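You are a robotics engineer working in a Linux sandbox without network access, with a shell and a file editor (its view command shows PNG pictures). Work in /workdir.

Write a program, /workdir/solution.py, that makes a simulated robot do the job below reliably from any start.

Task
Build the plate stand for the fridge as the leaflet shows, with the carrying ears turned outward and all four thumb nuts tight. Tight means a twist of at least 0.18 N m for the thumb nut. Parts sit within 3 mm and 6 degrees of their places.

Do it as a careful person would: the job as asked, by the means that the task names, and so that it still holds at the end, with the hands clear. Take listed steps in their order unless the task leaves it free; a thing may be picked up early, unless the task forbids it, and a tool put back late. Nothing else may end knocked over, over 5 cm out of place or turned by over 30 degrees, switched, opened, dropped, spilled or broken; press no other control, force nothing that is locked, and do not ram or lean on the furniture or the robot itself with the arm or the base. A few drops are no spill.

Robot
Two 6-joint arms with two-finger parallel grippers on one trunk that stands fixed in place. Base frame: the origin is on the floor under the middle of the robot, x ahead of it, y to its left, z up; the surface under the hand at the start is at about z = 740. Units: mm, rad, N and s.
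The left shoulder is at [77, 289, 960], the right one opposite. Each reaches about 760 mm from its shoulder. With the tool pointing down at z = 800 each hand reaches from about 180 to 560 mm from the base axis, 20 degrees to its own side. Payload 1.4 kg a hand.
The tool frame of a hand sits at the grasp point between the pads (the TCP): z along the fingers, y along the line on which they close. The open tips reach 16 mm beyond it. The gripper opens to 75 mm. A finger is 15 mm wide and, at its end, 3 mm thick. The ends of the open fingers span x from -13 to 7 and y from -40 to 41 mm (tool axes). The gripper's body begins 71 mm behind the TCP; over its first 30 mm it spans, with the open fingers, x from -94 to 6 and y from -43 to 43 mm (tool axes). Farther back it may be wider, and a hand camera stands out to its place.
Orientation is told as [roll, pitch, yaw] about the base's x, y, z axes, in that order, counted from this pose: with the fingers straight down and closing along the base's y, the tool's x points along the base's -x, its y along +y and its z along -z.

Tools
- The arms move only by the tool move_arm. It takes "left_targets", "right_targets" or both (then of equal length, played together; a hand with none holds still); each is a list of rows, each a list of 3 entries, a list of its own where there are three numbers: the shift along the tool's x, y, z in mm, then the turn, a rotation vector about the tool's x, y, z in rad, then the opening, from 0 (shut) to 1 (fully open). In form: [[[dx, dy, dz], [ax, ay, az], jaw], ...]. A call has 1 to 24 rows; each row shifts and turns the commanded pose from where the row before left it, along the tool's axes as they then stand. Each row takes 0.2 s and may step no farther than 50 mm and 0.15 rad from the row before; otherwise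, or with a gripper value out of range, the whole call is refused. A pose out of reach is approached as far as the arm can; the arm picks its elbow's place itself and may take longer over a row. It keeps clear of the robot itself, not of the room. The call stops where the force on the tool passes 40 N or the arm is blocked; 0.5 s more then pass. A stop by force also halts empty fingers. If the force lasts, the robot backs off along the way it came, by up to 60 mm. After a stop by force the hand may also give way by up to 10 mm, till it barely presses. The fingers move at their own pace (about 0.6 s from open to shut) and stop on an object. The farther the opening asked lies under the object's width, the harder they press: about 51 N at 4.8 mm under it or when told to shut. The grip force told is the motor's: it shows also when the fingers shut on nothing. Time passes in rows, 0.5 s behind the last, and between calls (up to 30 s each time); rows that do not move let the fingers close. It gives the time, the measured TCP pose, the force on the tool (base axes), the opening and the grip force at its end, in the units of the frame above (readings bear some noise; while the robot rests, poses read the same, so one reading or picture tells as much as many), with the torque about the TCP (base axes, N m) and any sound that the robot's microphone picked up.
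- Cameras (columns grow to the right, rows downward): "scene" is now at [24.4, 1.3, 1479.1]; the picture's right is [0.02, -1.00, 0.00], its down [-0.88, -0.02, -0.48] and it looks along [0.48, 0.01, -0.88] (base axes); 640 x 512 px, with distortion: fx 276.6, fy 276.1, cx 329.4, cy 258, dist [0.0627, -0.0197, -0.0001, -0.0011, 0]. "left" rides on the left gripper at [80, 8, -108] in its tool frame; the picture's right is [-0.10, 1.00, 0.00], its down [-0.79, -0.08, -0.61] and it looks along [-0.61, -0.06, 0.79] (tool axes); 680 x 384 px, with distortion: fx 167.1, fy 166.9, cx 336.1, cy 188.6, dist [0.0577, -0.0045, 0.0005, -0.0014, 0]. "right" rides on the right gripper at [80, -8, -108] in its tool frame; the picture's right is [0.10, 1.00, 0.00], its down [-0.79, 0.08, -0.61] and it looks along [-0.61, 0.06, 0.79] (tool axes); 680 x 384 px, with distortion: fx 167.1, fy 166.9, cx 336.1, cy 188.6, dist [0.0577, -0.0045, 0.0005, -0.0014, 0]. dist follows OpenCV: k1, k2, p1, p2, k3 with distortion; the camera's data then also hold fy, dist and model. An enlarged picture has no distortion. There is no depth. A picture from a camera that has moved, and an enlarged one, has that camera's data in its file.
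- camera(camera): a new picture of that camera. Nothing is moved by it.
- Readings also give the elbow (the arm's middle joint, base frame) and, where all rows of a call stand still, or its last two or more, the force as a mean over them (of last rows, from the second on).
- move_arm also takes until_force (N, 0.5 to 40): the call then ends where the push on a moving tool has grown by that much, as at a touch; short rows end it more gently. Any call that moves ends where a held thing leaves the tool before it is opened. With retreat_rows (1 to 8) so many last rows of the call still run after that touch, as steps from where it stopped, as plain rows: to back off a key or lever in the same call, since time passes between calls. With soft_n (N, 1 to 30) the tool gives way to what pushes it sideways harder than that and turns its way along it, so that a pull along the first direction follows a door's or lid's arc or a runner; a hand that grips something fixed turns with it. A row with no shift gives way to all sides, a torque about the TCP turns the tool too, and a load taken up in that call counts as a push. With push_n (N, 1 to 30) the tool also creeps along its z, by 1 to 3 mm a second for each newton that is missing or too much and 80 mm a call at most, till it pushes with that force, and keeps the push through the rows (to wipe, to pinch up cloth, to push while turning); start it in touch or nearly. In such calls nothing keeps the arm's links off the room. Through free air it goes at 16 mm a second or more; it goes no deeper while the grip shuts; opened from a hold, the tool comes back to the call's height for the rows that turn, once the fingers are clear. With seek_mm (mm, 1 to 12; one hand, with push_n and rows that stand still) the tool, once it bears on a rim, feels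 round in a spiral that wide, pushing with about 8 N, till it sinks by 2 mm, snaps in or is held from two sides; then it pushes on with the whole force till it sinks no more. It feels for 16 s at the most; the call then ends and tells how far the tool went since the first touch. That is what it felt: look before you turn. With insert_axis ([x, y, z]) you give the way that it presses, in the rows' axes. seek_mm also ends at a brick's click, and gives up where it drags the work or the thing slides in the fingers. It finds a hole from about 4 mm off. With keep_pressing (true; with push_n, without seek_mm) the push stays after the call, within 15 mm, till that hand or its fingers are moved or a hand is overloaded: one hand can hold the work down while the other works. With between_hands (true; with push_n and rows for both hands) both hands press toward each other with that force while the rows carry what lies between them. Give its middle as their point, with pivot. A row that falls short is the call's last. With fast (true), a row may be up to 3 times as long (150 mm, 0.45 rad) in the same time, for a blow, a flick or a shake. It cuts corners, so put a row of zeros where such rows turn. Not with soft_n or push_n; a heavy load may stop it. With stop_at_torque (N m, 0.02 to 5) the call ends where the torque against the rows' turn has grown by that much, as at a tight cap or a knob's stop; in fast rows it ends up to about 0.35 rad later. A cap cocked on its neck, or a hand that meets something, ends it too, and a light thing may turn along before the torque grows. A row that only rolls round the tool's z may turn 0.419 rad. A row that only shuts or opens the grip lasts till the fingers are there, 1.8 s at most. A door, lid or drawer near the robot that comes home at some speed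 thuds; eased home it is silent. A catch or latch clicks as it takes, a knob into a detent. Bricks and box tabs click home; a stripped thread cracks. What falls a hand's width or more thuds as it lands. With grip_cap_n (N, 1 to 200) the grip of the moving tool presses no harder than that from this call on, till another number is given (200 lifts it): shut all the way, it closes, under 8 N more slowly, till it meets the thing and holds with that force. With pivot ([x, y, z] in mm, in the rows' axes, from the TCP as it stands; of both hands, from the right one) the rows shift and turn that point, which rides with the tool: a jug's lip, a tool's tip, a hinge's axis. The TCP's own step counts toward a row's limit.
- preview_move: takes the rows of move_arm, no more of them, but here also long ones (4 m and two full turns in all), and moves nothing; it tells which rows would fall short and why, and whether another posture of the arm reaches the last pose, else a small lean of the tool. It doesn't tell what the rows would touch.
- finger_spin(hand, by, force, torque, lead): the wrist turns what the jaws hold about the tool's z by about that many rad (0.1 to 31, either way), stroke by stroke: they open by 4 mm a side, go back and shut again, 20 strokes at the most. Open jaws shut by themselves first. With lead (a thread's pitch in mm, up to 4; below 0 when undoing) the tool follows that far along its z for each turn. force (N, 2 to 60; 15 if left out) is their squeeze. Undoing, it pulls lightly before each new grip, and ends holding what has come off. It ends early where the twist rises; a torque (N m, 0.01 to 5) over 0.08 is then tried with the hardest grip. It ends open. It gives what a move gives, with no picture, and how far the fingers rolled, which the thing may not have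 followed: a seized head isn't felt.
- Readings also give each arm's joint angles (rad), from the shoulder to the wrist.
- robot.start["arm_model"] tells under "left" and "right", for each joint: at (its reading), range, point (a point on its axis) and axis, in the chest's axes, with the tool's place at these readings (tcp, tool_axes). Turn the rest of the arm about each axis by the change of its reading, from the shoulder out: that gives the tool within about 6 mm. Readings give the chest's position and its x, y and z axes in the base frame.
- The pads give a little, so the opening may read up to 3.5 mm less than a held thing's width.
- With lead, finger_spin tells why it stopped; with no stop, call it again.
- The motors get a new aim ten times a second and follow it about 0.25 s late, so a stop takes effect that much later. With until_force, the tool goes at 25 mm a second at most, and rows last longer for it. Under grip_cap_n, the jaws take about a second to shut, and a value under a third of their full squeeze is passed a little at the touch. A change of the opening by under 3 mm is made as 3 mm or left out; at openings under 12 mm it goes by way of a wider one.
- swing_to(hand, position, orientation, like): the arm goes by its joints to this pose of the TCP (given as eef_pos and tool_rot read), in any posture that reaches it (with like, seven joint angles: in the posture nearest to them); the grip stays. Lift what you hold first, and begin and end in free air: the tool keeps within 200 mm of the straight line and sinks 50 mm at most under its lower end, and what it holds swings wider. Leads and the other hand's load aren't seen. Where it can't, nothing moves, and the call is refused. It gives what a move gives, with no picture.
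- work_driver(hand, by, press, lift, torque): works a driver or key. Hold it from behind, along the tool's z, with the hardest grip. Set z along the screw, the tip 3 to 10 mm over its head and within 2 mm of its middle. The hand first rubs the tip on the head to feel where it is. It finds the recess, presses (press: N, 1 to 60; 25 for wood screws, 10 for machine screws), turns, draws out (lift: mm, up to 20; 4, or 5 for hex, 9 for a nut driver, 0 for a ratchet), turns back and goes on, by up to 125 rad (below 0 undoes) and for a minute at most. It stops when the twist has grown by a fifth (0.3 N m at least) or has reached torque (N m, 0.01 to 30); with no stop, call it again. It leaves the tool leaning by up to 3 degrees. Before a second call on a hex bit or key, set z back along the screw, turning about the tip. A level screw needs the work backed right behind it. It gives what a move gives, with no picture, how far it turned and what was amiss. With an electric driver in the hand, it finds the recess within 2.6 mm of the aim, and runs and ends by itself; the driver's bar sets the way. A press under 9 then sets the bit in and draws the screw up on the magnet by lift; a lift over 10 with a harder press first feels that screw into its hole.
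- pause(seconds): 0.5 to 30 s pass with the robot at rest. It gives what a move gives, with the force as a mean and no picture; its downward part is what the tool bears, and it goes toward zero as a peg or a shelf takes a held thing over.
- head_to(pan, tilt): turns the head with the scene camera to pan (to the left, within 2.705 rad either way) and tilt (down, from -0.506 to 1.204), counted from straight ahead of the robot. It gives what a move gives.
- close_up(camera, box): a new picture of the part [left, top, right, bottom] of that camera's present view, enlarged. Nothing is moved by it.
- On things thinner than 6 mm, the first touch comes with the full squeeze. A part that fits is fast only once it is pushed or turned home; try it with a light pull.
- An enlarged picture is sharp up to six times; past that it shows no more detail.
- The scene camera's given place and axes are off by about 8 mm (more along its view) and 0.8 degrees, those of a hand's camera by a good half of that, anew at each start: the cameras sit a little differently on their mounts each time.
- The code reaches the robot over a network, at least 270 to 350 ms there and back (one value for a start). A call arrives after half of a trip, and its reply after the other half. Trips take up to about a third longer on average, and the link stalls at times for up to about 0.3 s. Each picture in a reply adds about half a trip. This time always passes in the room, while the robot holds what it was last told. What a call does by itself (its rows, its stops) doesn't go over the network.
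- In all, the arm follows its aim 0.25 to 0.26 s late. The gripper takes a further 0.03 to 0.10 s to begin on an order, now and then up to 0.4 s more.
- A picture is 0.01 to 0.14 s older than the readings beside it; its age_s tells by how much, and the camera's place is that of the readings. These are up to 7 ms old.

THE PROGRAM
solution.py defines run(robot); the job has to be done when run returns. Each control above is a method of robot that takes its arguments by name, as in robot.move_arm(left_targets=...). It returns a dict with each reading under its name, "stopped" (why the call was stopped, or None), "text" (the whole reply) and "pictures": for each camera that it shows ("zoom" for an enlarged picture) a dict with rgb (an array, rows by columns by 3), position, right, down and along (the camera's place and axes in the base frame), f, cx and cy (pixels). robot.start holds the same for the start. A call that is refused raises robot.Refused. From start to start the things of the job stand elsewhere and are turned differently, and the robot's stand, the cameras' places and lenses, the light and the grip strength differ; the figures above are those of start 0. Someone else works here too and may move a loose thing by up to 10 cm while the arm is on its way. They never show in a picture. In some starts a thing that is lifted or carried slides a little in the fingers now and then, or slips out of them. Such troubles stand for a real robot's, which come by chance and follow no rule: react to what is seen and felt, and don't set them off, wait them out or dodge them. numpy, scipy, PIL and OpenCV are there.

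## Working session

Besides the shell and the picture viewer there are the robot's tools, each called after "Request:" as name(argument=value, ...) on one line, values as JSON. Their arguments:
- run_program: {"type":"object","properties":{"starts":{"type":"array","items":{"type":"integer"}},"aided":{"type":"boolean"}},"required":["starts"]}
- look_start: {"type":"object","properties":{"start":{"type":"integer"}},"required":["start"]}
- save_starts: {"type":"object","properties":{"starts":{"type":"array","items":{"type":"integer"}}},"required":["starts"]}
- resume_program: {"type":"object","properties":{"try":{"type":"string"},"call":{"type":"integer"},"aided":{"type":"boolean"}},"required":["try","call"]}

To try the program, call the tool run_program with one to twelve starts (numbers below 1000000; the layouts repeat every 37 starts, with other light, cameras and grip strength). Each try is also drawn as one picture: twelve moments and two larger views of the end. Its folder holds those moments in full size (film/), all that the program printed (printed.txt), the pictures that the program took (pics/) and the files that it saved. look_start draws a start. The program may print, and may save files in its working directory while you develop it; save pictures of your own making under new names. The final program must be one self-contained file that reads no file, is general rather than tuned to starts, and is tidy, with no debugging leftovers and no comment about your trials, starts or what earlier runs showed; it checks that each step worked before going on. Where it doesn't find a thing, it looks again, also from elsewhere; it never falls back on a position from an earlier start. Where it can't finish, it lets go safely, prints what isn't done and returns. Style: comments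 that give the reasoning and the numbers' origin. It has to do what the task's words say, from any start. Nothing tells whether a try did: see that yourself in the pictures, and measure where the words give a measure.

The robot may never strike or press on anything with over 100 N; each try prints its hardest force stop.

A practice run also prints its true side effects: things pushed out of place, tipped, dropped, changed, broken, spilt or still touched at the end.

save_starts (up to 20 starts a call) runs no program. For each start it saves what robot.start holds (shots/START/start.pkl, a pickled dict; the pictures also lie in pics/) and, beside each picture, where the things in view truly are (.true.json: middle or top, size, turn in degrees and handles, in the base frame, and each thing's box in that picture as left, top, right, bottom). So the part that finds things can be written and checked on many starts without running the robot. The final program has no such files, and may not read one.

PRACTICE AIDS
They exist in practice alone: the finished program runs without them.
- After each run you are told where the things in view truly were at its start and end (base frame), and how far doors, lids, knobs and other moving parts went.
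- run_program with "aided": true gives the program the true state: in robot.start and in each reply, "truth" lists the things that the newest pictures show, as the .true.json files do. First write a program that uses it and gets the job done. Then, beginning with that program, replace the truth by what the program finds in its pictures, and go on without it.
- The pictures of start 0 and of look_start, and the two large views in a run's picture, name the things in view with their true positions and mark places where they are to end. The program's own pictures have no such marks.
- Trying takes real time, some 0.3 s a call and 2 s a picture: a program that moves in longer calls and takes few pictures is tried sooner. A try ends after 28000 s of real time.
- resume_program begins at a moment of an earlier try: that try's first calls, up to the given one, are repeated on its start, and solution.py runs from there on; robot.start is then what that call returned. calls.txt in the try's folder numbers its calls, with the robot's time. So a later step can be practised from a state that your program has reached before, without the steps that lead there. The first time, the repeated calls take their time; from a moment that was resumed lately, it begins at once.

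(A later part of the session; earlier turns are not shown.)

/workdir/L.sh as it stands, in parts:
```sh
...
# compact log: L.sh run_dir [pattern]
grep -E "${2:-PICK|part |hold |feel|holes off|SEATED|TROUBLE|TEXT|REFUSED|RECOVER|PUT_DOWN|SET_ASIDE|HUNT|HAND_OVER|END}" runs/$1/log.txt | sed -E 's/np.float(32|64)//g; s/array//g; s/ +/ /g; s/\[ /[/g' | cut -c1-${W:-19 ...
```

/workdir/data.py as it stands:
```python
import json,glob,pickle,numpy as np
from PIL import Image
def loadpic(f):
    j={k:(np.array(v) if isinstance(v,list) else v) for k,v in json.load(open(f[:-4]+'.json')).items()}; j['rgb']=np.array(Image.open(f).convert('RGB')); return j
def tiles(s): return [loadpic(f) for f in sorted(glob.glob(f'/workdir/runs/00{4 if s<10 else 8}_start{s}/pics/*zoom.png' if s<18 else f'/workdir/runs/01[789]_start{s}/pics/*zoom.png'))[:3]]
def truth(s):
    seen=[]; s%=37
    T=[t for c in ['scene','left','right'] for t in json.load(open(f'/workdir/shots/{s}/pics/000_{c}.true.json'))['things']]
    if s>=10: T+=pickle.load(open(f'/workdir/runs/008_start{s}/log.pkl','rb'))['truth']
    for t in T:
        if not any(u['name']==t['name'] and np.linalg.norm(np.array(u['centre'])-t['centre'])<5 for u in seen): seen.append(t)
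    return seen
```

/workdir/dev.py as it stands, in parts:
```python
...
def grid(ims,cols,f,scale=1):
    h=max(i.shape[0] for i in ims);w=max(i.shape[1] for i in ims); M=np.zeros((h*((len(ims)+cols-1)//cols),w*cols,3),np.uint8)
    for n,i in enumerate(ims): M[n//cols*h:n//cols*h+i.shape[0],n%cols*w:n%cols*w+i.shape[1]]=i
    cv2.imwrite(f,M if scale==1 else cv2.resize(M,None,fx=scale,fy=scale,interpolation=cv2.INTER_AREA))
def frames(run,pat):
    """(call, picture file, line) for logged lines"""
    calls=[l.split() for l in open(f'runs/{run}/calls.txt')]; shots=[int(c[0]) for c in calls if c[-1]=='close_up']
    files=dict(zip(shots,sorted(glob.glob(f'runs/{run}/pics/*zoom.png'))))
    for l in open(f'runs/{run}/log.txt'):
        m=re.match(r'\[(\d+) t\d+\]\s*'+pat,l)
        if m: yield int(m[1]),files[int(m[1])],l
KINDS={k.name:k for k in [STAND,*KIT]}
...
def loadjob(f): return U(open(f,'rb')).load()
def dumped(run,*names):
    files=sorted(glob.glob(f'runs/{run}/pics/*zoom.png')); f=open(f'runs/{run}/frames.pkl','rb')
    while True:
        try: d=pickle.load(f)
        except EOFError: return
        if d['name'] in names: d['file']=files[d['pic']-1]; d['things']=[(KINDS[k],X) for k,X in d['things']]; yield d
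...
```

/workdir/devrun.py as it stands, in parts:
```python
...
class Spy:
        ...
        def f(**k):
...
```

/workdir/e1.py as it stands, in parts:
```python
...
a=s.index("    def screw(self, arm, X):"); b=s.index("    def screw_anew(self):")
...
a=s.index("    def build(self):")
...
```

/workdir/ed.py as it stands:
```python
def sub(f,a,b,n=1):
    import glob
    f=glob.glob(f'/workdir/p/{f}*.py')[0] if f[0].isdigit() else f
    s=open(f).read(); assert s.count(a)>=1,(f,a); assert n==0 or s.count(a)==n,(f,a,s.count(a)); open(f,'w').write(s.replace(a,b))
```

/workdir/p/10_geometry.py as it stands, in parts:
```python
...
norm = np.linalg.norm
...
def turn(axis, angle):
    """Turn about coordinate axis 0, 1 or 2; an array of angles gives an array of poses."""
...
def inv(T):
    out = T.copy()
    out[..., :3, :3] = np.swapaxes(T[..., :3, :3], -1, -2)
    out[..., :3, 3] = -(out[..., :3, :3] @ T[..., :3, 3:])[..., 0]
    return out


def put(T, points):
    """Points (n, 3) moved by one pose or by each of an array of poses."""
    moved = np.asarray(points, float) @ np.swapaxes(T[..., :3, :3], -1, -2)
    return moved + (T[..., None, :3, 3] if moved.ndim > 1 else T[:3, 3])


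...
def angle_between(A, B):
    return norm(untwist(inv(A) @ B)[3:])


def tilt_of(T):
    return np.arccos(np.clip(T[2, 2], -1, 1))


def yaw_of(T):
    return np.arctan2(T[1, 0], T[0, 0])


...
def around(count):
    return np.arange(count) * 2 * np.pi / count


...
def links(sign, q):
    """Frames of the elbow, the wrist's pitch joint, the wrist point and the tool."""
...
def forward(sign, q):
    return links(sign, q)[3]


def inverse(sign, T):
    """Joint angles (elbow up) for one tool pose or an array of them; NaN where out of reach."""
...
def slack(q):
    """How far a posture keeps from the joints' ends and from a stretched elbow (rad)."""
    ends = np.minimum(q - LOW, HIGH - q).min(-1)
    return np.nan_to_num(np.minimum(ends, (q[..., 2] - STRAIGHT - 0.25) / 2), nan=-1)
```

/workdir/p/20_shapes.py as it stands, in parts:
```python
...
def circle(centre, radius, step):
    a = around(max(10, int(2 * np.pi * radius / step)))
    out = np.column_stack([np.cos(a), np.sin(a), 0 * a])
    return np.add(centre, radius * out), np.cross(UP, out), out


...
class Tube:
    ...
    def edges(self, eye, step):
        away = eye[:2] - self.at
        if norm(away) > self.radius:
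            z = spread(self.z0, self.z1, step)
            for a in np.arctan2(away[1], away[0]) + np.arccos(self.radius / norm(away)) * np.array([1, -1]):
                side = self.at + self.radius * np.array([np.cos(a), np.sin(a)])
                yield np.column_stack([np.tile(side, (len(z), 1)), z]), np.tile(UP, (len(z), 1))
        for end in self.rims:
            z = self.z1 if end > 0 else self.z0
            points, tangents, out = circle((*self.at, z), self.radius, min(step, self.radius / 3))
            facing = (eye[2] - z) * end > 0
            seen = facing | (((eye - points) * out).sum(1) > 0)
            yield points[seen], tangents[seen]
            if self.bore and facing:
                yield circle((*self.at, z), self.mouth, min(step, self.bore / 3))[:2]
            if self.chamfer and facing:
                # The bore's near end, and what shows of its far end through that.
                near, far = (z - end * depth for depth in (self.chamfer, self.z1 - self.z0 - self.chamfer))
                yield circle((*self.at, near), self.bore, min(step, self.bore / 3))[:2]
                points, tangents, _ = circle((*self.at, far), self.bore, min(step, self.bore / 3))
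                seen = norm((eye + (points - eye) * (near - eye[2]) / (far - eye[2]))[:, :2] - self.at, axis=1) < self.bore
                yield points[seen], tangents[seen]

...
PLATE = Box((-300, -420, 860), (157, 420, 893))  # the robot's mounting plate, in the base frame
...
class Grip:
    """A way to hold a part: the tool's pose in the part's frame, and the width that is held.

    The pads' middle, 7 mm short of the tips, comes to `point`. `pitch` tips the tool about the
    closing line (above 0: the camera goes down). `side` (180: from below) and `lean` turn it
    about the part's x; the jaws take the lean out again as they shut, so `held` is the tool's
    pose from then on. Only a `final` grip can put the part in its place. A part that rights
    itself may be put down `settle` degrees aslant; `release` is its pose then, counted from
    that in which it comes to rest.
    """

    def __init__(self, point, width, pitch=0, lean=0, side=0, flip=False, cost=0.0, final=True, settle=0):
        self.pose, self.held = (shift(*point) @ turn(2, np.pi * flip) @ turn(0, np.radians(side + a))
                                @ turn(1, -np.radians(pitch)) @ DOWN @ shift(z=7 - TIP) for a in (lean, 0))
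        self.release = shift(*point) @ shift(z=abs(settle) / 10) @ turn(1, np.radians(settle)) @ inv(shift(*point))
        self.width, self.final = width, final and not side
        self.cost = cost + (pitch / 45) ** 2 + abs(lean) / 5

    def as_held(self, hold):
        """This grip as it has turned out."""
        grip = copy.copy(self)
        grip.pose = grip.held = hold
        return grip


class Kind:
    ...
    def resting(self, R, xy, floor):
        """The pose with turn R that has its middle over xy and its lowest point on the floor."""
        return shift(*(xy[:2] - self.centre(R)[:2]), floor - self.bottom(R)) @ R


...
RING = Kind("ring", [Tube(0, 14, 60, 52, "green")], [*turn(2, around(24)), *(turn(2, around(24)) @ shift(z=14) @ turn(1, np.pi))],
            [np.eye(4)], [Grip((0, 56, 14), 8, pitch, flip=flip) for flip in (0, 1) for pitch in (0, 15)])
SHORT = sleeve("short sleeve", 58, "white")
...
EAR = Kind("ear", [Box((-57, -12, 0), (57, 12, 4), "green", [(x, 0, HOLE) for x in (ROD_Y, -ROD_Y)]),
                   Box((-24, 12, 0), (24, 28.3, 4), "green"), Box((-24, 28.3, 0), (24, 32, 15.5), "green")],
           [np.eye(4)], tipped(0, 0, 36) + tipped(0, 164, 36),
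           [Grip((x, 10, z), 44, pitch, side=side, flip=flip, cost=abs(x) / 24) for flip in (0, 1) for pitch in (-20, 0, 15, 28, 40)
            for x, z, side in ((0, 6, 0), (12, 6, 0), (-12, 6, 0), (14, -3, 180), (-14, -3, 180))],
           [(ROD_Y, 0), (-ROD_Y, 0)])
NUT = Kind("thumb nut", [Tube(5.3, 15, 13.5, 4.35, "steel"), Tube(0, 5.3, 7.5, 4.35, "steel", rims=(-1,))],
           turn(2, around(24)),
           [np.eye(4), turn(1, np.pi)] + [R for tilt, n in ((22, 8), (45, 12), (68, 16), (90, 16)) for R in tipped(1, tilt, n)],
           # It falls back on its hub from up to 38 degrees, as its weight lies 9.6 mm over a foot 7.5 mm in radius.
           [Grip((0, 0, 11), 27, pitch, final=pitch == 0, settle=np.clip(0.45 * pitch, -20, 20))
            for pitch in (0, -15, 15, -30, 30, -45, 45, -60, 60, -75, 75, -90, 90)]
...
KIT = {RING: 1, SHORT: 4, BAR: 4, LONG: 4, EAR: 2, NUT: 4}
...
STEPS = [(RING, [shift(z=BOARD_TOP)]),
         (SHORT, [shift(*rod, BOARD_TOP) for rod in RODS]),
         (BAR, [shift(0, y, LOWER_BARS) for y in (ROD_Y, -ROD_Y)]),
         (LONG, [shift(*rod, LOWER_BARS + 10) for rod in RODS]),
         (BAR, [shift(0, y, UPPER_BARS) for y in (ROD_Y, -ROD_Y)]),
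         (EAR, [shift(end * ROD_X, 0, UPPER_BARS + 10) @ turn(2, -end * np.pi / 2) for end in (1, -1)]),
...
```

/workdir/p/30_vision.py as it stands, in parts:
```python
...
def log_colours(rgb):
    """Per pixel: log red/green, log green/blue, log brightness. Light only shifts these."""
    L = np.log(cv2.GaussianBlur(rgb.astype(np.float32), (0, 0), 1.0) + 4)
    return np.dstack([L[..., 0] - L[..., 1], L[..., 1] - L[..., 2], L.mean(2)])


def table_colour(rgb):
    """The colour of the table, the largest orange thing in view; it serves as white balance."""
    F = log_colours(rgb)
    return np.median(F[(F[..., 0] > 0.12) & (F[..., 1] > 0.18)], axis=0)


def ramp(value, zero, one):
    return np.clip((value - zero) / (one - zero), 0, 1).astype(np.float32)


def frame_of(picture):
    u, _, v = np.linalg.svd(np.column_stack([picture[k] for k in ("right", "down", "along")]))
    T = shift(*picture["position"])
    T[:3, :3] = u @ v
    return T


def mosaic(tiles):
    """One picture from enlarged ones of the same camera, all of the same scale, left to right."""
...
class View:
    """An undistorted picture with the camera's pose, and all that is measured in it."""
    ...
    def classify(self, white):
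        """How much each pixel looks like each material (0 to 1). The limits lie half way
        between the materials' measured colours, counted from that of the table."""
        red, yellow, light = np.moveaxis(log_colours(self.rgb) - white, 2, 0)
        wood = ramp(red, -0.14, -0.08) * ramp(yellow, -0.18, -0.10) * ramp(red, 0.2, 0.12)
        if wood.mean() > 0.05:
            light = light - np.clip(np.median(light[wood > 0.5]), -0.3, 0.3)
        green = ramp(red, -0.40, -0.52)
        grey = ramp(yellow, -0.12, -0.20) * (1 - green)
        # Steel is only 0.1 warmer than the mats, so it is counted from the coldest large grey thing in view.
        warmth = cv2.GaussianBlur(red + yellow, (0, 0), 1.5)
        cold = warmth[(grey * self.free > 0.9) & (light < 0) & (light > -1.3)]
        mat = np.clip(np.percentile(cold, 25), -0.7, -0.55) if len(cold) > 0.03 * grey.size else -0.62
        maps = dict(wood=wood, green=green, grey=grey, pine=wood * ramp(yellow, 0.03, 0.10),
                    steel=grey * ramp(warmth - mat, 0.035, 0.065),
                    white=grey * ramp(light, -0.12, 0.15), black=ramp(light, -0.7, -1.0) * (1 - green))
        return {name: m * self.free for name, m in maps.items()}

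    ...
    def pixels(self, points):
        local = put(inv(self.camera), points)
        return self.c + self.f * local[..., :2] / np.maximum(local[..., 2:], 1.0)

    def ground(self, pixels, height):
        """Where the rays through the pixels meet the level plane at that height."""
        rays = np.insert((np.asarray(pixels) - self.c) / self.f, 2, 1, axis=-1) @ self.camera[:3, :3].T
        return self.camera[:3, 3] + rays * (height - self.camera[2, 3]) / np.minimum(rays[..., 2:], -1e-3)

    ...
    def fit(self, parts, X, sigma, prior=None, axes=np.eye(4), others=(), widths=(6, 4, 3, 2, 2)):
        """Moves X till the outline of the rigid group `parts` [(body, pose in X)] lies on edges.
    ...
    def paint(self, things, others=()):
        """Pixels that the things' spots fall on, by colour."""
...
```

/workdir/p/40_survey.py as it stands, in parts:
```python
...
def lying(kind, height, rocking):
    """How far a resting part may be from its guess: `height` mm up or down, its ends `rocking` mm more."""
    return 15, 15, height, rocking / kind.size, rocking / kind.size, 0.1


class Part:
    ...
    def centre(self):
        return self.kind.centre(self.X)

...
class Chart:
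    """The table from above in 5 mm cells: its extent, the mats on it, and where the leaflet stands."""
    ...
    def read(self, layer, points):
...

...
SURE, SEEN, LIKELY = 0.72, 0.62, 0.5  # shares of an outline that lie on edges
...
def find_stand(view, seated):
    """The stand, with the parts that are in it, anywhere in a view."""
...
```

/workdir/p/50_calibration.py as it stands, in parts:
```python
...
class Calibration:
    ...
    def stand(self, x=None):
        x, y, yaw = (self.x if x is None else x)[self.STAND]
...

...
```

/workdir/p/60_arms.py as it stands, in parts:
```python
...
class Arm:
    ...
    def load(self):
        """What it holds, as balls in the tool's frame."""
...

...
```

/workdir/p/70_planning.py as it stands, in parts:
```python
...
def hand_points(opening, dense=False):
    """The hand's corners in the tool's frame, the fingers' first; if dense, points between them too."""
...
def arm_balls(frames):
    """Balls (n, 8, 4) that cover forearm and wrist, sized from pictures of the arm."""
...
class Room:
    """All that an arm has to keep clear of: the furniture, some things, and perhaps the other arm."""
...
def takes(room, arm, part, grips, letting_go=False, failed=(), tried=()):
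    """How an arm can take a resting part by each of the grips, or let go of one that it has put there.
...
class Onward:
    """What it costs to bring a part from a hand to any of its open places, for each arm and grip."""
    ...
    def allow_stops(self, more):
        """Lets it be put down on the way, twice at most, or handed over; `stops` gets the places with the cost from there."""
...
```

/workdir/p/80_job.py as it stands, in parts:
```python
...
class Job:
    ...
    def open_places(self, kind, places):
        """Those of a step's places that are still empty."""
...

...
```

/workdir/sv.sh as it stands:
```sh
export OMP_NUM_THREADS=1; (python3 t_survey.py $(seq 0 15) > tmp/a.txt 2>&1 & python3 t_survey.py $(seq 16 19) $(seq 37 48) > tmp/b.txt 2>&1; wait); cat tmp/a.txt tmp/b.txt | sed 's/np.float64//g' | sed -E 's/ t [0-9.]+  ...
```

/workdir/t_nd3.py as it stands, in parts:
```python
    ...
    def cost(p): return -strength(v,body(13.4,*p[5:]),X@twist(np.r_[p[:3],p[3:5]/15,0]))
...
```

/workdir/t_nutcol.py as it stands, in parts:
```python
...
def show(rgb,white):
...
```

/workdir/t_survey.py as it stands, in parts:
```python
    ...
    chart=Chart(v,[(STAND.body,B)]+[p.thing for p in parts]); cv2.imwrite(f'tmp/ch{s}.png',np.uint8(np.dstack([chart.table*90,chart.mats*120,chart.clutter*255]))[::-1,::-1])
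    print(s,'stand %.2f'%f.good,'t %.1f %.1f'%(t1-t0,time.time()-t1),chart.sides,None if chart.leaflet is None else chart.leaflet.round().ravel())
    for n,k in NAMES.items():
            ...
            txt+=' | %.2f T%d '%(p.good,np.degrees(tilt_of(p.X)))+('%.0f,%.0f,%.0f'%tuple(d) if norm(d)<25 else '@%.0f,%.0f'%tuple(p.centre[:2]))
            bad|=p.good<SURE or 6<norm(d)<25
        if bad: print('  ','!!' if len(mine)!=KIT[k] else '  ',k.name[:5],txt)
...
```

```bash
cd /workdir; rm -rf p_bak3; cp -r p p_bak3; cat > t_wh.py <<'E'
exec(open('dev.py').read())
# brightness of mats, sleeves and table, counted from the table's
for s in [0,2,4,7,12,17,18,19,38,41,43,47]:
    P=mosaic(tiles(s)); white=table_colour(P['rgb']); B,parts,ch=pickle.load(open(f'tmp/sv{s}.pkl','rb'))
    v=View(P,frame_of(P),white); f=find_stand(v,[]); X=f.X if angle_between(B,f.X)<1.5 else f.X@turn(2,np.pi)
    v=View(P,B@inv(X)@frame_of(P),white,[([PLATE],np.eye(4))]); L=(log_colours(P['rgb'])-white)[...,2]
    c=Chart.__new__(Chart); c.__dict__=ch; G=v.ground(np.dstack(np.meshgrid(*map(np.arange,v.size))),748)
    m=c.read(c.mats,G)&(v.colours['grey']>.9); w=c.read(c.table,G)&(v.colours['wood']>.9)
    sl=np.concatenate([v.read(L,v.paint([(SHORT.body,X)])['white']) for n,X,g in parts if n=='short sleeve'])
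    nu=np.concatenate([v.read(L,v.paint([(NUT.body,X)])['steel']) for n,X,g in parts if n=='thumb nut'])
    pc=lambda a:np.percentile(a,[10,50,90])
    print(s,'matL',pc(L[m&(G[...,1]>B[1,3])]),'matR',pc(L[m&(G[...,1]<B[1,3])]),'woodL',pc(L[w&(G[...,1]>B[1,3])]),'woodR',pc(L[w&(G[...,1]<B[1,3])]),'sl',pc(sl),'nut',pc(nu))
E
OMP_NUM_THREADS=1 python t_wh.py
```

```text
0 matL [-0.8  -0.35 -0.22] matR [-0.63 -0.43 -0.33] woodL [-0.09  0.09  0.28] woodR [-0.32 -0.14  0.1 ] sl [-0.06  0.22  0.46] nut [-0.43 -0.31  0.24]
2 matL [-0.76 -0.22 -0.04] matR [-0.56 -0.3  -0.19] woodL [-0.13  0.1   0.29] woodR [-0.27 -0.1   0.11] sl [-0.01  0.29  0.51] nut [-0.42 -0.12  0.03]
4 matL [-0.66 -0.32 -0.2 ] matR [-0.65 -0.41 -0.34] woodL [-0.07  0.1   0.26] woodR [-0.34 -0.14  0.08] sl [-0.09  0.21  0.43] nut [-0.36 -0.21  0.35]
7 matL [-0.75 -0.33 -0.12] matR [-0.6  -0.37 -0.29] woodL [-0.09  0.12  0.33] woodR [-0.35 -0.16  0.08] sl [-0.22  0.2   0.34] nut [-0.67 -0.33 -0.2 ]
12 matL [-0.72 -0.26 -0.08] matR [-0.59 -0.36 -0.23] woodL [-0.12  0.11  0.31] woodR [-0.28 -0.12  0.12] sl [0.03 0.28 0.46] nut [-0.48 -0.27 -0.15]
17 matL [-0.79 -0.28 -0.05] matR [-0.64 -0.41 -0.26] woodL [-0.11  0.11  0.32] woodR [-0.32 -0.16  0.09] sl [-0.52  0.18  0.41] nut [-0.54 -0.14  0.13]
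18 matL [-0.89 -0.34  0.02] matR [-0.69 -0.42 -0.28] woodL [-0.13  0.11  0.37] woodR [-0.37 -0.22  0.06] sl [-0.03  0.1   0.39] nut [-0.55 -0.21  0.24]
19 matL [-0.51 -0.17 -0.01] matR [-0.61 -0.3  -0.19] woodL [-0.1   0.09  0.33] woodR [-0.3  -0.13  0.09] sl [-0.06  0.26  0.45] nut [-0.44 -0.15 -0.08]
38 matL [-0.89 -0.26 -0.03] matR [-0.73 -0.43 -0.32] woodL [-0.2   0.17  0.36] woodR [-0.36 -0.21  0.03] sl [-0.51  0.16  0.39] nut [-0.52 -0.31 -0.2 ]
41 matL [-0.68 -0.31 -0.19] matR [-0.64 -0.38 -0.3 ] woodL [-0.07  0.11  0.31] woodR [-0.29 -0.15  0.06] sl [-0.09  0.26  0.45] nut [-0.37 -0.12  0.41]
43 matL [-0.62 -0.21 -0.03] matR [-0.54 -0.28 -0.18] woodL [-0.12  0.1   0.29] woodR [-0.21 -0.06  0.11] sl [0.01 0.28 0.45] nut [-0.51 -0.27 -0.08]
47 matL [-0.73 -0.37 -0.15] matR [-0.62 -0.39 -0.29] woodL [-0.09  0.11  0.34] woodR [-0.3  -0.14  0.06] sl [0.07 0.26 0.41] nut [-0.44 -0.29 -0.14]
```

```bash
cd /workdir; python - <<'E'
exec(open('ed.py').read())
sub('30','''        green = ramp(red, -0.40, -0.52)
''','''        # The light falls off across the table by as much as white differs from the mats.
        plain = wood * ramp(yellow, 0.10, 0.03) * self.free
        total, weight = (cv2.GaussianBlur(cv2.resize(m, None, fx=1 / 8, fy=1 / 8, interpolation=cv2.INTER_AREA), (0, 0), 12)
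                         for m in (plain * light, plain))
        lighting = cv2.resize(total / (weight + 0.03), light.shape[::-1])
        green = ramp(red, -0.40, -0.52)
''')
sub('30',"white=grey * ramp(light, -0.12, 0.15)","white=grey * ramp(light - lighting, -0.14, 0.12)")
sub('20','''            if self.bore and facing:
                yield circle((*self.at, z), self.mouth, min(step, self.bore / 3))[:2]
            if self.chamfer and facing:
                # The bore's near end, and what shows of its far end through that.
''','''            if self.bore and facing:
                yield circle((*self.at, z), self.mouth, min(step, self.bore / 3))[:2]
            if facing and self.chamfer > step / 2.2:
                # From close by: the bore's near end, and what shows of its far end through that.
''')
sub('t_survey.py','''bad|=p.good<SURE or 6<norm(d)<25''','''bad|=p.good<.6 or (k is not NUT and norm(d)>16) or (k is EAR and tilt_of(p.X)>1)''')
sub('t_survey.py',"print(s,'stand %.2f'%f.good,'t %.1f %.1f'%(t1-t0,time.time()-t1),chart.sides,None if chart.leaflet is None else chart.leaflet.round().ravel())",
"print(s,'%.0fs'%(time.time()-t1),None if chart.leaflet is None else chart.leaflet.round().ravel()[:2],'min',[round(min([p.good for p in parts if p.kind is k],default=0),2) for k in KIT])")
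E
sh sv.sh
```

```text
0 6s [ 660. -280.] min [0.93, 0.66, 0.87, 0.71, 0.74, 0.73]
1 6s [ 710. -240.] min [0.89, 0.7, 0.89, 0.64, 0.72, 0.66]
2 10s [638. -90.] min [0.78, 0.62, 0.81, 0.53, 0.63, 0.63]
 long | 0.63 T0 3,0,-0 | 0.59 T0 4,-0,-0 | 0.54 T0 3,-0,-0 | 0.53 T0 4,-0,-0
3 7s [ 673. -275.] min [0.88, 0.7, 0.79, 0.58, 0.69, 0.72]
 bar | 0.97 T0 2,1,-0 | 0.95 T1 2,1,-0 | 0.88 T2 11,4,-14 | 0.79 T0 2,-2,0
 long | 0.71 T0 -1,-2,-0 | 0.64 T0 -1,-2,-0 | 0.62 T0 -1,-2,-0 | 0.58 T0 -2,-2,-0
4 7s [ 647. -320.] min [0.92, 0.63, 0.83, 0.59, 0.71, 0.54]
 long | 0.62 T0 3,-2,-0 | 0.61 T0 3,-1,-0 | 0.59 T0 2,-1,-0 | 0.59 T0 2,-1,-0
 thumb | 0.88 T4 @259,-268 | 0.70 T48 @396,-249 | 0.65 T175 @416,-412 | 0.54 T18 @341,-254
5 6s [ 564. -260.] min [0.95, 0.61, 0.67, 0.56, 0.73, 0.76]
 long | 0.63 T0 2,-1,-0 | 0.63 T0 2,-2,-0 | 0.62 T0 2,-1,-0 | 0.56 T0 2,-1,-0
6 6s [684. -5.] min [0.94, 0.68, 0.89, 0.62, 0.77, 0.81]
 ear | 0.78 T167 1,-1,-6 | 0.77 T1 3,4,-3
7 11s [ 724. -360.] min [0.55, 0.67, 0.82, 0.54, 0.68, 0.62]
 ring | 0.55 T2 -1,-2,2
 long | 0.68 T0 0,-2,-0 | 0.66 T0 -0,-3,-0 | 0.62 T0 -0,-2,-0 | 0.54 T0 -0,-2,-0
8 7s [ 689. -165.] min [0.96, 0.67, 0.86, 0.65, 0.69, 0.73]
9 7s [ 594. -225.] min [0.95, 0.7, 0.89, 0.67, 0.55, 0.76]
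 ear | 0.85 T0 1,2,-3 | 0.55 T8 0,1,4
10 6s [ 673. -220.] min [0.94, 0.72, 0.68, 0.74, 0.75, 0.68]
11 9s [582. -25.] min [0.96, 0.65, 0.9, 0.58, 0.7, 0.67]
 long | 0.67 T0 0,-1,-0 | 0.63 T0 0,-1,-0 | 0.60 T0 -0,-1,-0 | 0.58 T0 1,-1,-0
12 6s [ 666. -125.] min [0.82, 0.66, 0.74, 0.53, 0.6, 0.73]
 long | 0.62 T0 3,-0,-0 | 0.61 T0 2,-0,-0 | 0.58 T0 2,-0,-0 | 0.53 T0 3,-1,-0
13 12s [ 705. -145.] min [0.9, 0.68, 0.82, 0.61, 0.72, 0.64]
14 7s [ 610. -230.] min [0.89, 0.71, 0.8, 0.58, 0.6, 0.51]
 ear | 0.67 T7 1,1,-2 | 0.60 T7 -1,0,5
 long | 0.65 T0 0,-1,-0 | 0.63 T0 -0,-2,-0 | 0.60 T0 1,-2,-0 | 0.58 T0 -1,-2,-0
 thumb | 0.66 T38 @235,-461 | 0.60 T90 @333,-463 | 0.58 T21 @210,-255 | 0.51 T24 @426,-447
15 8s [ 603. -135.] min [0.85, 0.7, 0.78, 0.56, 0.73, 0.62]
 long | 0.63 T0 2,0,-0 | 0.60 T0 2,-1,-0 | 0.58 T0 2,-0,-0 | 0.56 T0 2,-0,-0
16 7s [ 605. -245.] min [0.9, 0.69, 0.63, 0.63, 0.74, 0.69]
17 9s [ 623. -190.] min [0.88, 0.66, 0.8, 0.53, 0.68, 0.68]
 long | 0.63 T0 3,-0,-0 | 0.57 T0 2,-0,-0 | 0.55 T0 2,-0,-0 | 0.53 T2 5,-1,0
18 12s [ 619. -190.] min [0.9, 0.71, 0.91, 0.62, 0.69, 0.6]
 thumb | 0.94 T37 @403,-352 | 0.74 T25 @282,-129 | 0.69 T4 @375,-270 | 0.60 T2 @368,-199
19 9s [ 557. -150.] min [0.83, 0.64, 0.87, 0.55, 0.79, 0.7]
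 long | 0.64 T0 3,0,-0 | 0.62 T0 3,-0,-0 | 0.59 T0 3,-0,-0 | 0.55 T0 2,1,-0
 !! thumb | 0.82 T2 @208,-97 | 0.73 T6 @365,-116 | 0.70 T4 @296,-81
37 7s [ 661. -275.] min [0.86, 0.68, 0.83, 0.63, 0.69, 0.71]
38 7s [ 710. -240.] min [0.85, 0.7, 0.87, 0.66, 0.69, 0.53]
 !! thumb | 0.67 T32 @414,-308 | 0.59 T5 @333,-284 | 0.53 T174 @450,-496
39 10s [645. -90.] min [0.93, 0.63, 0.84, 0.61, 0.66, 0.62]
40 7s [ 674. -275.] min [0.86, 0.69, 0.84, 0.57, 0.68, 0.61]
 bar | 0.96 T0 3,1,-0 | 0.96 T0 3,1,-0 | 0.87 T2 12,4,-14 | 0.84 T0 2,-2,0
 long | 0.70 T0 -0,-2,-0 | 0.66 T0 -1,-2,-0 | 0.64 T0 -1,-2,-0 | 0.57 T0 -2,-3,-0
41 9s [ 647. -320.] min [0.89, 0.69, 0.86, 0.59, 0.7, 0.7]
 long | 0.62 T0 3,-1,-0 | 0.62 T0 2,-1,-0 | 0.60 T0 2,-1,-0 | 0.59 T0 2,-1,-0
42 6s [ 564. -260.] min [0.93, 0.63, 0.77, 0.65, 0.74, 0.79]
43 7s [684. -5.] min [0.96, 0.7, 0.88, 0.63, 0.79, 0.57]
 ear | 0.81 T1 3,3,-3 | 0.79 T167 1,-1,-6
 !! thumb | 0.80 T7 @303,-302 | 0.76 T66 @432,-289 | 0.57 T5 @320,-71
44 9s [ 723. -360.] min [0.65, 0.68, 0.87, 0.63, 0.73, 0.6]
45 6s [ 688. -165.] min [0.89, 0.57, 0.79, 0.56, 0.67, 0.78]
 short | 0.73 T0 -6,0,8 | 0.71 T0 -0,-1,0 | 0.69 T0 -2,-2,-0 | 0.57 T0 -2,-2,0
 long | 0.64 T0 -1,-2,-0 | 0.60 T0 -0,-2,-0 | 0.58 T1 -2,-2,-0 | 0.56 T0 -0,-2,-0
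46 8s [ 595. -225.] min [0.88, 0.63, 0.85, 0.53, 0.53, 0.65]
 ear | 0.76 T1 1,1,-2 | 0.53 T10 0,1,3
 long | 0.63 T0 0,-1,-0 | 0.63 T0 1,-1,-0 | 0.62 T0 0,-1,-0 | 0.53 T0 0,-1,-0
47 7s [ 671. -220.] min [0.91, 0.67, 0.59, 0.56, 0.74, 0.67]
 bar | 0.95 T0 -1,1,0 | 0.94 T1 -1,-0,0 | 0.92 T1 -1,1,1 | 0.59 T4 -6,-2,7
 long | 0.64 T0 2,-0,0 | 0.63 T0 2,-1,-0 | 0.59 T0 2,-1,0 | 0.56 T0 2,-1,-0
48 5s [582. -20.] min [0.94, 0.72, 0.89, 0.55, 0.66, 0.55]
 long | 0.67 T0 0,-1,-0 | 0.62 T0 0,-1,-0 | 0.61 T0 1,-1,-0 | 0.55 T0 1,-1,-0
 thumb | 0.81 T3 @374,-229 | 0.78 T5 @381,-163 | 0.71 T9 @268,-300 | 0.55 T10 @326,-312
```

```bash
cd /workdir; cat > t_sl2.py <<'E'
exec(open('dev.py').read())
ims=[]
for s in [2,12]:
    P=mosaic(tiles(s)); white=table_colour(P['rgb']); B,parts,ch=pickle.load(open(f'tmp/sv{s}.pkl','rb'))
    v=View(P,frame_of(P),white); f=find_stand(v,[]); X=f.X if angle_between(B,f.X)<1.5 else f.X@turn(2,np.pi)
    v=View(P,B@inv(X)@frame_of(P),white,[([PLATE],np.eye(4))])
    for n,X,g in [p for p in parts if p[0]=='long sleeve'][2:]+[p for p in parts if p[0]=='short sleeve'][2:]:
        k=KINDS[n]; f=v.fit([(k.body,np.eye(4))],X,lying(k,2,4),widths=(3,2,2)); c=v.pixels(k.centre(X)).astype(int)-(22,32)
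        im=cv2.resize(v.rgb[c[1]:c[1]+64,c[0]:c[0]+44,::-1],None,fx=6,fy=6,interpolation=cv2.INTER_CUBIC)
        for u,o in zip(f.pixels,f.on_edge): cv2.circle(im,tuple(np.round((u-c+.5)*6-.5).astype(int)),2,(0,255,0) if o>.5 else (0,0,255),-1)
        ims.append(im); print(n,g,f.good)
grid(ims,4,'tmp/m.png')
E
OMP_NUM_THREADS=1 python t_sl2.py
```

```text
long sleeve 0.5394737124443054 0.47368422
long sleeve 0.5263158082962036 0.55263156
short sleeve 0.6323529481887817 0.6764706
short sleeve 0.6176470518112183 0.61764705
long sleeve 0.5789473652839661 0.59210527
long sleeve 0.5333333611488342 0.53333336
short sleeve 0.720588207244873 0.61764705
short sleeve 0.6571428775787354 0.6571429
```

View /workdir/tmp/m.png

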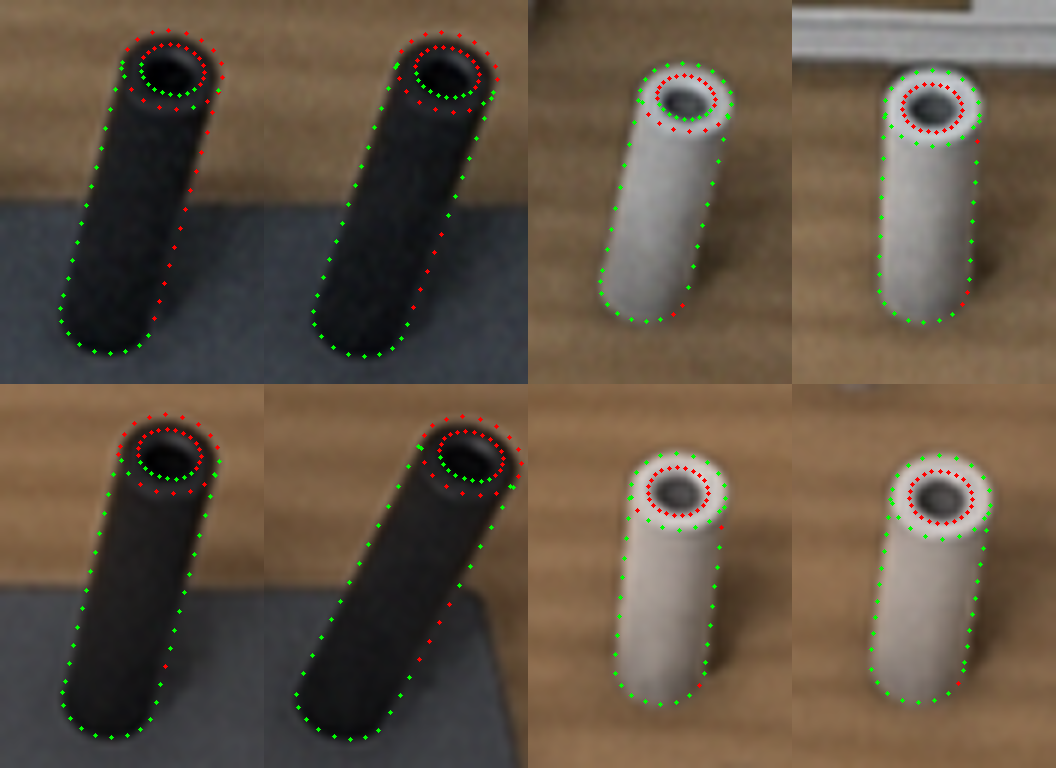

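```bash
cd /workdir; python - <<'E'
exec(open('ed.py').read())
sub('20','''            if self.bore and facing:
                yield circle((*self.at, z), self.mouth, min(step, self.bore / 3))[:2]
            if facing and self.chamfer > step / 2.2:
                # From close by: the bore's near end, and what shows of its far end through that.
                near, far = (z - end * depth for depth in (self.chamfer, self.z1 - self.z0 - self.chamfer))
                yield circle((*self.at, near), self.bore, min(step, self.bore / 3))[:2]
''','''            if self.bore and facing and 0 < self.chamfer < step / 2.2:
                # From afar the chamfer is too fine to show.
                yield circle((*self.at, z - end * self.chamfer / 2), self.bore, step)[:2]
            elif self.bore and facing:
                yield circle((*self.at, z), self.mouth, min(step, self.bore / 3))[:2]
            if facing and self.chamfer >= step / 2.2:
                # The bore's near end, and what shows of its far end through that.
                near, far = (z - end * depth for depth in (self.chamfer, self.z1 - self.z0 - self.chamfer))
                yield circle((*self.at, near), self.bore, min(step, self.bore / 3))[:2]
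''')
# grips: yaw instead of flip
sub('20','''    The pads' middle, 7 mm short of the tips, comes to `point`. `pitch` tips the tool about the
    closing line (above 0: the camera goes down). `side` (180: from below) and `lean` turn it
    about the part's x; the jaws take the lean out again as they shut, so `held` is the tool's
    pose from then on.''','''    The pads' middle, 7 mm short of the tips, comes to `point`; the jaws close along the part's
    y, turned by `yaw`. `pitch` tips the tool about that line (above 0: the camera goes down).
    `side` (180: from below) and `lean` tip it the other way; the jaws take the lean out again
    as they shut, so `held` is the tool's pose from then on.''')
sub('20',"side=0, flip=False, cost","side=0, yaw=0, cost")
sub('20',"turn(2, np.pi * flip)","turn(2, np.radians(yaw))")
sub('20',"pitch, flip=flip) for flip in (0, 1) for pitch in (0, 15)","pitch, yaw=yaw) for yaw in (0, 180) for pitch in (0, 15)")
sub('20','''           [Grip((x, 10, z), 44, pitch, side=side, flip=flip, cost=abs(x) / 24) for flip in (0, 1) for pitch in (-20, 0, 15, 28, 40)
            for x, z, side in ((0, 6, 0), (12, 6, 0), (-12, 6, 0), (14, -3, 180), (-14, -3, 180))],
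''','''           [Grip((x, 10, z), 44, pitch, side=side, yaw=yaw, cost=abs(x) / 24) for yaw in (0, 180) for pitch in (-20, 0, 15, 28, 40)
            for x, z, side in ((0, 6, 0), (12, 6, 0), (-12, 6, 0), (14, -3, 180), (-14, -3, 180))]
           # Where the hand has no room for these: by the ends of its lip, or by one end of its strip.
           + [Grip((0, 25, 7), 48, pitch, lean, yaw=yaw, cost=1) for yaw in (90, -90) for pitch in (-25, 0, 20, 40) for lean in (0, 10, -10)]
           + [Grip((x, 0, 6), 24, pitch, yaw=yaw, cost=2, final=False) for yaw in (0, 180) for pitch in (-25, 0, 20, 40) for x in (42, -42)],
''')
E
grep -n "flip" p/*.py; cat > t_e2.py <<'E'
exec(open('dev.py').read())
f=sorted(glob.glob('runs/017_start19/st/*.pkl'),key=lambda f:int(f.split('/')[-1][:-4])); print([x.split('/')[-1] for x in f[10:20]])
j=loadjob([x for x in f if int(x.split('/')[-1][:-4])>=421][0]); p=[p for p in j.parts if p.kind is EAR][0]; print(p.centre,np.degrees(tilt_of(p.X)),np.degrees(yaw_of(p.X)))
for arm in j.arms:
    c=takes(j.room(without=p),arm,p,EAR.grips).cost; print(arm.side,[(k,round(x,1)) for k,x in enumerate(c) if np.isfinite(x)])
places=j.open_places(*STEPS[5]); t=time.time(); o=Onward(j.room(without=p),j.arms,EAR,j.cal.stand(),places)
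for arm in j.arms: print('fit',arm.side,[(k,round(x,1)) for k,x in enumerate(o.cost[arm]) if np.isfinite(x)])
o.allow_stops([]); print(time.time()-t,len(o.stops))
# coverage near the plate
room=Room(j.chart,[])
for x in (190,210,230,250):
    out=''
    for y in (150,250,350,450):
        for yaw in around(12):
            q=Part(EAR,EAR.resting(turn(2,yaw),np.array([x,y]),752)); c=np.min([takes(room,a,q,EAR.grips).cost for a in j.arms],0)
            out+='o' if np.isfinite(c[:50]).any() else 'L' if np.isfinite(c[50:74]).any() else 'e' if np.isfinite(c).any() else '-'
        out+=' '
    print(x,out)
E
OMP_NUM_THREADS=1 python t_e2.py | sed 's/np.float64//g'
```

```text
['281.pkl', '302.pkl', '325.pkl', '352.pkl', '374.pkl', '396.pkl', '417.pkl', '421.pkl', '423.pkl', '426.pkl']
[219.05 304.89 757.54] 3.0033407026209766 -177.36043931573923
left [(61, (5.8)), (63, (3.4)), (66, (7.8)), (83, (3.1))]
right []
fit left [(35, (0.0)), (36, (0.0)), (37, (0.0)), (40, (0.0)), (41, (0.1)), (42, (0.0)), (45, (0.1)), (46, (0.1)), (47, (0.1)), (56, (0.1)), (57, (0.1)), (58, (0.1)), (59, (1.1)), (60, (1.1)), (61, (1.1))]
fit right [(0, (0.0)), (1, (0.0)), (2, (0.0)), (5, (0.4)), (6, (0.4)), (7, (0.4)), (31, (0.7)), (35, (0.1)), (36, (0.1)), (37, (0.1)), (40, (0.0)), (41, (0.1)), (42, (0.0)), (45, (0.1)), (46, (0.1)), (47, (0.1)), (68, (0.4)), (69, (0.4)), (70, (0.4)), (71, (0.0)), (72, (0.0)), (73, (0.0))]
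5.230395555496216 10
190 oLo-LLoLoLLL oLL-oLoLLLoL oLLeoLoLLLoL oooooooooooo 
210 oooLoooooLoo oooLoooooLoo oooLoooooLoo oooooooooooo 
230 oooooooooooo oooooooooooo oooooooooooo oooooooooooo 
250 oooooooooooo oooooooooooo oooooooooooo oooooooooooo 
```

```bash
cd /workdir; grep -h STRAYED runs/017_start*/log.txt | sed -E 's/np.float(32|64)//g; s/array//g; s/ +/ /g' | sed -E 's/time:.*//' | cut -c1-150 | awk '{print}' | head -50; grep -E "^\[(4[0-6]|5[6-9]|6[0-4]) " runs/017_start19/log.txt | sed -E 's/np.float(32|64)//g; s/array//g; s/ +/ /g' | cut -c1-330 | grep -v survey
```

```text
[73 t234] TEXT STRAYED right [ -3.07 18.93 -27.17 -1.1 6.28 3.09] [ 1.12 0.41 1.31 1.12 1.51 -0.25] 
[78 t243] TEXT STRAYED right [-10.6 8.99 17.41 -25.34 -4.93 -4.73] [ 1.12 0.61 1.77 0.47 1.5 -0.24] 
[162 t446] TEXT STRAYED right [ 4.54 17.58 -26.82 27.19 9.37 -10.38] [-0.15 0.82 1.45 0.18 0.9 -0.69] 
[327 t835] TEXT STRAYED left [ -5.63 24.33 -4.75 0.15 9.69 -11.34] [-0.24 0.79 1.41 0.92 1.78 1.62] 
[353 t898] TEXT STRAYED left [ -3.29 -1.71 23.85 -16.12 5.64 -4.72] [-0.33 1.21 0.58 1.19 1.6 -1.65] 
[682 t1828] TEXT STRAYED left [ 3.7 -3.98 -17.7 -12.16 5.14 -7.18] [-0.4 -0.56 1.8 0.78 1.49 -0.09] 
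[704 t1887] TEXT STRAYED left [ -6.12 10.11 0.52 -23.3 -11.3 -8.16] [0.56 1.04 1.01 1.09 1.54 1.82] 
[760 t2096] TEXT STRAYED left [ 2.37 -21.49 0.07 -22.24 -1.63 6.5 ] [-0.4 -0.54 1.79 0.79 1.49 -0.09] 
[2 t5] TEXT STRAYED left [-19.06 -2.35 1.45 -12.55 -22.92 -12.86] [-0.38 -0.57 1.82 0.79 1.5 -0.04] 
[127 t402] TEXT STRAYED right [ 6.26 17.33 -23.16 14.14 11.99 8.05] [0.27 0.73 1.08 1.37 1.56 1.05] 
[131 t414] TEXT STRAYED right [ -3.1 -22.92 12.37 -8.93 6.62 -7.74] [-0.06 0.7 1.15 1.34 1.57 0.27] 
[138 t454] TEXT STRAYED left [ 7.41 -23.46 9.42 -13.02 17.37 5.9 ] [-0.06 0.83 1.22 1.11 1.56 0.21] 
[155 t567] TEXT STRAYED right [ 4.15 22.65 -29.96 25.28 0.8 12.7 ] [0.52 1.04 0.81 1.32 1.55 1.64] 
[167 t624] TEXT STRAYED right [-15.63 -13.52 12.29 6.67 -26.73 2.58] [-0.38 -0.54 1.8 0.83 1.51 -0.06] 
[174 t643] TEXT STRAYED left [ 4.7 -25.02 9.71 -15.23 8.92 5. ] [-0.18 0.83 1.37 0.44 1.27 0.28] 
[194 t735] TEXT STRAYED right [ 9.25 22.65 -23.67 12.94 -7.75 12.8 ] [-0.25 0.99 1.02 1.16 1.13 1.56] 
[233 t865] TEXT STRAYED left [ 4.79 -30.98 19.58 -17.47 13.21 6.69] [-0.06 0.84 1.21 1.11 1.56 0.21] 
[239 t888] TEXT STRAYED left [ -6.43 10.07 -15.58 26.29 2.57 -9.62] [-0.57 0.4 1.91 0.82 1.57 -0.3 ] 
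[253 t990] TEXT STRAYED right [ 3.41 24.92 -8.5 19.33 10.35 -2.98] [0.52 1.04 0.79 1.32 1.56 1.64] 
[288 t1176] TEXT STRAYED left [ 6.52 2.87 13.41 -24.33 -9.48 15.76] [-1.78 0.41 2.36 0.61 0.96 1.13] 
[303 t1232] TEXT STRAYED left [ 7.79 -17.89 20.94 -22.55 -3.58 9.32] [-0.1 0.22 2.15 0.78 1.56 0.17] 
[44 t149] TEXT STRAYED left [-38.61 -92.12 56.24 -43.23 -42.24 -7.76] [-0.37 -0.47 1.74 0.86 1.5 -0.07] 
[55 t193] TEXT STRAYED left [ 1.82 33.52 13.18 -31.29 -10.74 -5.95] [ 1.24 0.89 1.2 1.05 1.55 -1.94] 
[63 t210] TEXT STRAYED left [ 37.75 -84.56 190.56 -119.44 39.26 11.56] [-0.44 -0.48 1.62 0.93 1.42 -0.07] 
[129 t395] TEXT STRAYED left [-13.58 -0.51 -27.56 -0.1 -24.65 1.39] [-0.4 -0.57 1.82 0.82 1.49 -0.06] 
[155 t458] TEXT STRAYED right [ -1.7 17.42 -20.35 11.54 6.41 11.28] [-0.11 0.94 1.11 1.07 1.14 1.81] 
[459 t1219] TEXT STRAYED right [ 2.82 -12.22 8.07 -13.77 19.66 9.08] [-0.41 -0.55 1.82 0.84 1.47 0.03] 
[467 t1240] TEXT STRAYED right [ -9.23 -7.47 -6.65 -16.59 -17.91 5.43] [-0.4 -0.55 1.81 0.84 1.5 0.04] 
[484 t1288] TEXT STRAYED left [ -1.62 28.77 -29.92 2.12 -4.07 5.51] [-0.49 1.08 0.85 0.81 1.14 0.04] 
[509 t1385] TEXT STRAYED left [ 2.36 18.23 -21.15 21.23 -4.76 3.51] [-0.39 1. 0.91 1.26 1.57 -0.07] 
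[38 t139] TEXT STRAYED right [ -0.2 21.13 -25.4 -1.26 1.58 -0.23] [ 0.26 0.68 1.22 0.63 1.38 -0.26] 
[152 t451] TEXT STRAYED right [ -4.27 17.05 -1.25 -24.27 -11.03 -10.82] [0.07 1.15 0.91 0.41 2.45 0.79] 
[218 t638] TEXT STRAYED right [ 2.92 22.67 -21.71 17.88 11.68 4.23] [0.44 1.13 0.71 1.27 1.54 1.49] 
[264 t735] TEXT STRAYED right [ -1.62 30.65 -15.29 4.54 -5.8 -5.38] [-0.01 0.99 0.86 1. 1.55 -0.02] 
[319 t855] TEXT STRAYED right [ 1.89 22.71 -24.93 3.57 6.59 2.13] [-0.23 0.76 1.34 0.55 1.45 -0.22] 
[326 t870] TEXT STRAYED right [ -5.26 4.79 21.32 -19.8 -3.06 -6.87] [0.92 0.46 1.09 1.1 1.72 0.33] 
[427 t1226] TEXT STRAYED right [ 4.17 28.72 -32.07 20.15 8.28 -5.56] [ 0.37 0.75 1.03 1.34 1.55 -0.24] 
[442 t1320] TEXT STRAYED left [-20.05 -5.36 5.06 -8.19 -16.69 -16.49] [-0.38 -0.55 1.79 0.78 1.5 -0.02] 
[447 t1344] TEXT STRAYED right [ -6.06 -29.17 13.36 -16.22 4.87 -10.82] [0.22 0.75 1.5 0.3 1.68 0.97] 
[43 t145] straight [287.27 228.93 956.54] off [4.47 2.37 0.19] 2.9 deg F [ 0.9 0.5 -2.1]
[44 t149] TEXT STRAYED left [-38.61 -92.12 56.24 -43.23 -42.24 -7.76] [-0.37 -0.47 1.74 0.86 1.5 -0.07] time: 148.6 | left_eef_pos: [340.2, 399.0, 1164.5] | left_contact_force: [1.3, 0.6, -1.5] | right_eef_pos: [317.9, -42.8, 893.5] | right_contact_force: [1.7, 1.3, 0.8] | left joints allow a turn about the tool's z of: [2.094, 
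[46 t151] travel left [ 330. 400. 1170.] off [ 0.16 -0.44 0.53]
[57 t195] straight [ 265.98 -145.83 804.11] off [-0.3 0.03 10.27] 0.5 deg F [-1.5 2.4 0.6]
[58 t197] straight [ 264.72 -147.63 776.54] off [-0.04 1.51 36.63] 0.6 deg F [ 0.7 -0.6 0.8]
[59 t198] TROUBLE in pick the ring isn't in the hand as it should be [0.75 0.75]
[59 t198] RECOVER
[61 t202] straight [ 265.99 -141.71 835.84] off [ 1.24 2.45 32.37] 0.3 deg F [ 0.1 -0.8 -1.5]
[63 t210] TEXT STRAYED left [ 37.75 -84.56 190.56 -119.44 39.26 11.56] [-0.44 -0.48 1.62 0.93 1.42 -0.07] time: 209.6 | left_eef_pos: [325.6, 402.5, 1198.0] | left_contact_force: [0.9, 0.8, 0.6] | right_eef_pos: [326.0, -396.8, 1155.6] | right_contact_force: [-0.3, 0.2, 0.8] | left joints allow a turn about the tool's z of: [2.0
```

```bash
cd /workdir; cat > t_pl.py <<'E'
exec(open('dev.py').read())
def gaps(q,sign):
    fr=links(sign,q[None]); B=arm_balls(fr)[0]
    g=lambda p:norm(np.maximum(np.maximum(PLATE.lo-p,p-PLATE.hi),0),axis=-1)
    H=put(fr[3][0],hand_points(22,True)); return np.round(g(B[:,:3])-B[:,3]), round(g(H).min()), H[g(H).argmin()].round()
q=np.array([1.24,.89,1.2,1.05,1.55,-1.94]); T=forward(1,q); print(T[:3,3])
for z in (840,814,790,776):
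    T2=T.copy(); T2[2,3]=z; print(z,*gaps(inverse(1,T2),1))
# all holds that were reached
out=[]
for r in glob.glob('runs/01[5-7]_start*'):
    if not glob.glob(r+'/frames.pkl'): continue
    for d in dumped(r[5:],'hold'):
        for sign in (1,-1):
            q=inverse(sign,d['tool'])
            if slack(q)>-.02 and sign*d['tool'][1,3]>0: a,h,p=gaps(q,sign); out.append((min(a[2:]),h,r[5:],d['call'],d['tool'][:3,3].round()))
for o in sorted(out,key=lambda o:o[0])[:5]+sorted(out,key=lambda o:o[1])[:5]: print(o)
E
OMP_NUM_THREADS=1 python t_pl.py | sed 's/np.float64//g'; sed -n 54,59p runs/017_start19/calls.txt | cut -c1-200
```

```text
[ 252.7  -145.46  815.55]
840 [194. 181. 169. 159. 151. 116.  72. 103.] 2 [ 158. -181.  894.]
814 [188. 170. 153. 138. 126.  92.  49.  81.] 1 [ 158. -181.  868.]
790 [181. 159. 138. 119. 104.  70.  29.  63.] 2 [ 159. -184.  876.]
776 [176. 152. 128. 108.  91.  58.  19.  54.] 2 [ 159. -184.  862.]
((48.0), 18, '017_start12', 72, array([ 229., -227.,  794.]))
((68.0), 47, '017_start7', 68, array([ 301., -119.,  777.]))
((82.0), 74, '015_start11', 71, array([ 272., -307.,  789.]))
((82.0), 60, '017_start12', 397, array([287., 405., 796.]))
((107.0), 4, '016_start7', 61, array([ 269., -380.,  787.]))
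((107.0), 4, '016_start7', 61, array([ 269., -380.,  787.]))
((48.0), 18, '017_start12', 72, array([ 229., -227.,  794.]))
((110.0), 38, '017_start19', 76, array([ 304., -158.,  791.]))
((68.0), 47, '017_start7', 68, array([ 301., -119.,  777.]))
((136.0), 54, '017_start19', 84, array([338., 151., 780.]))
54 191.1 s close_up
55 193.2 s move_arm
56 194.3 s swing_to
57 195.4 s move_arm
58 196.8 s move_arm
59 198.0 s move_arm
```

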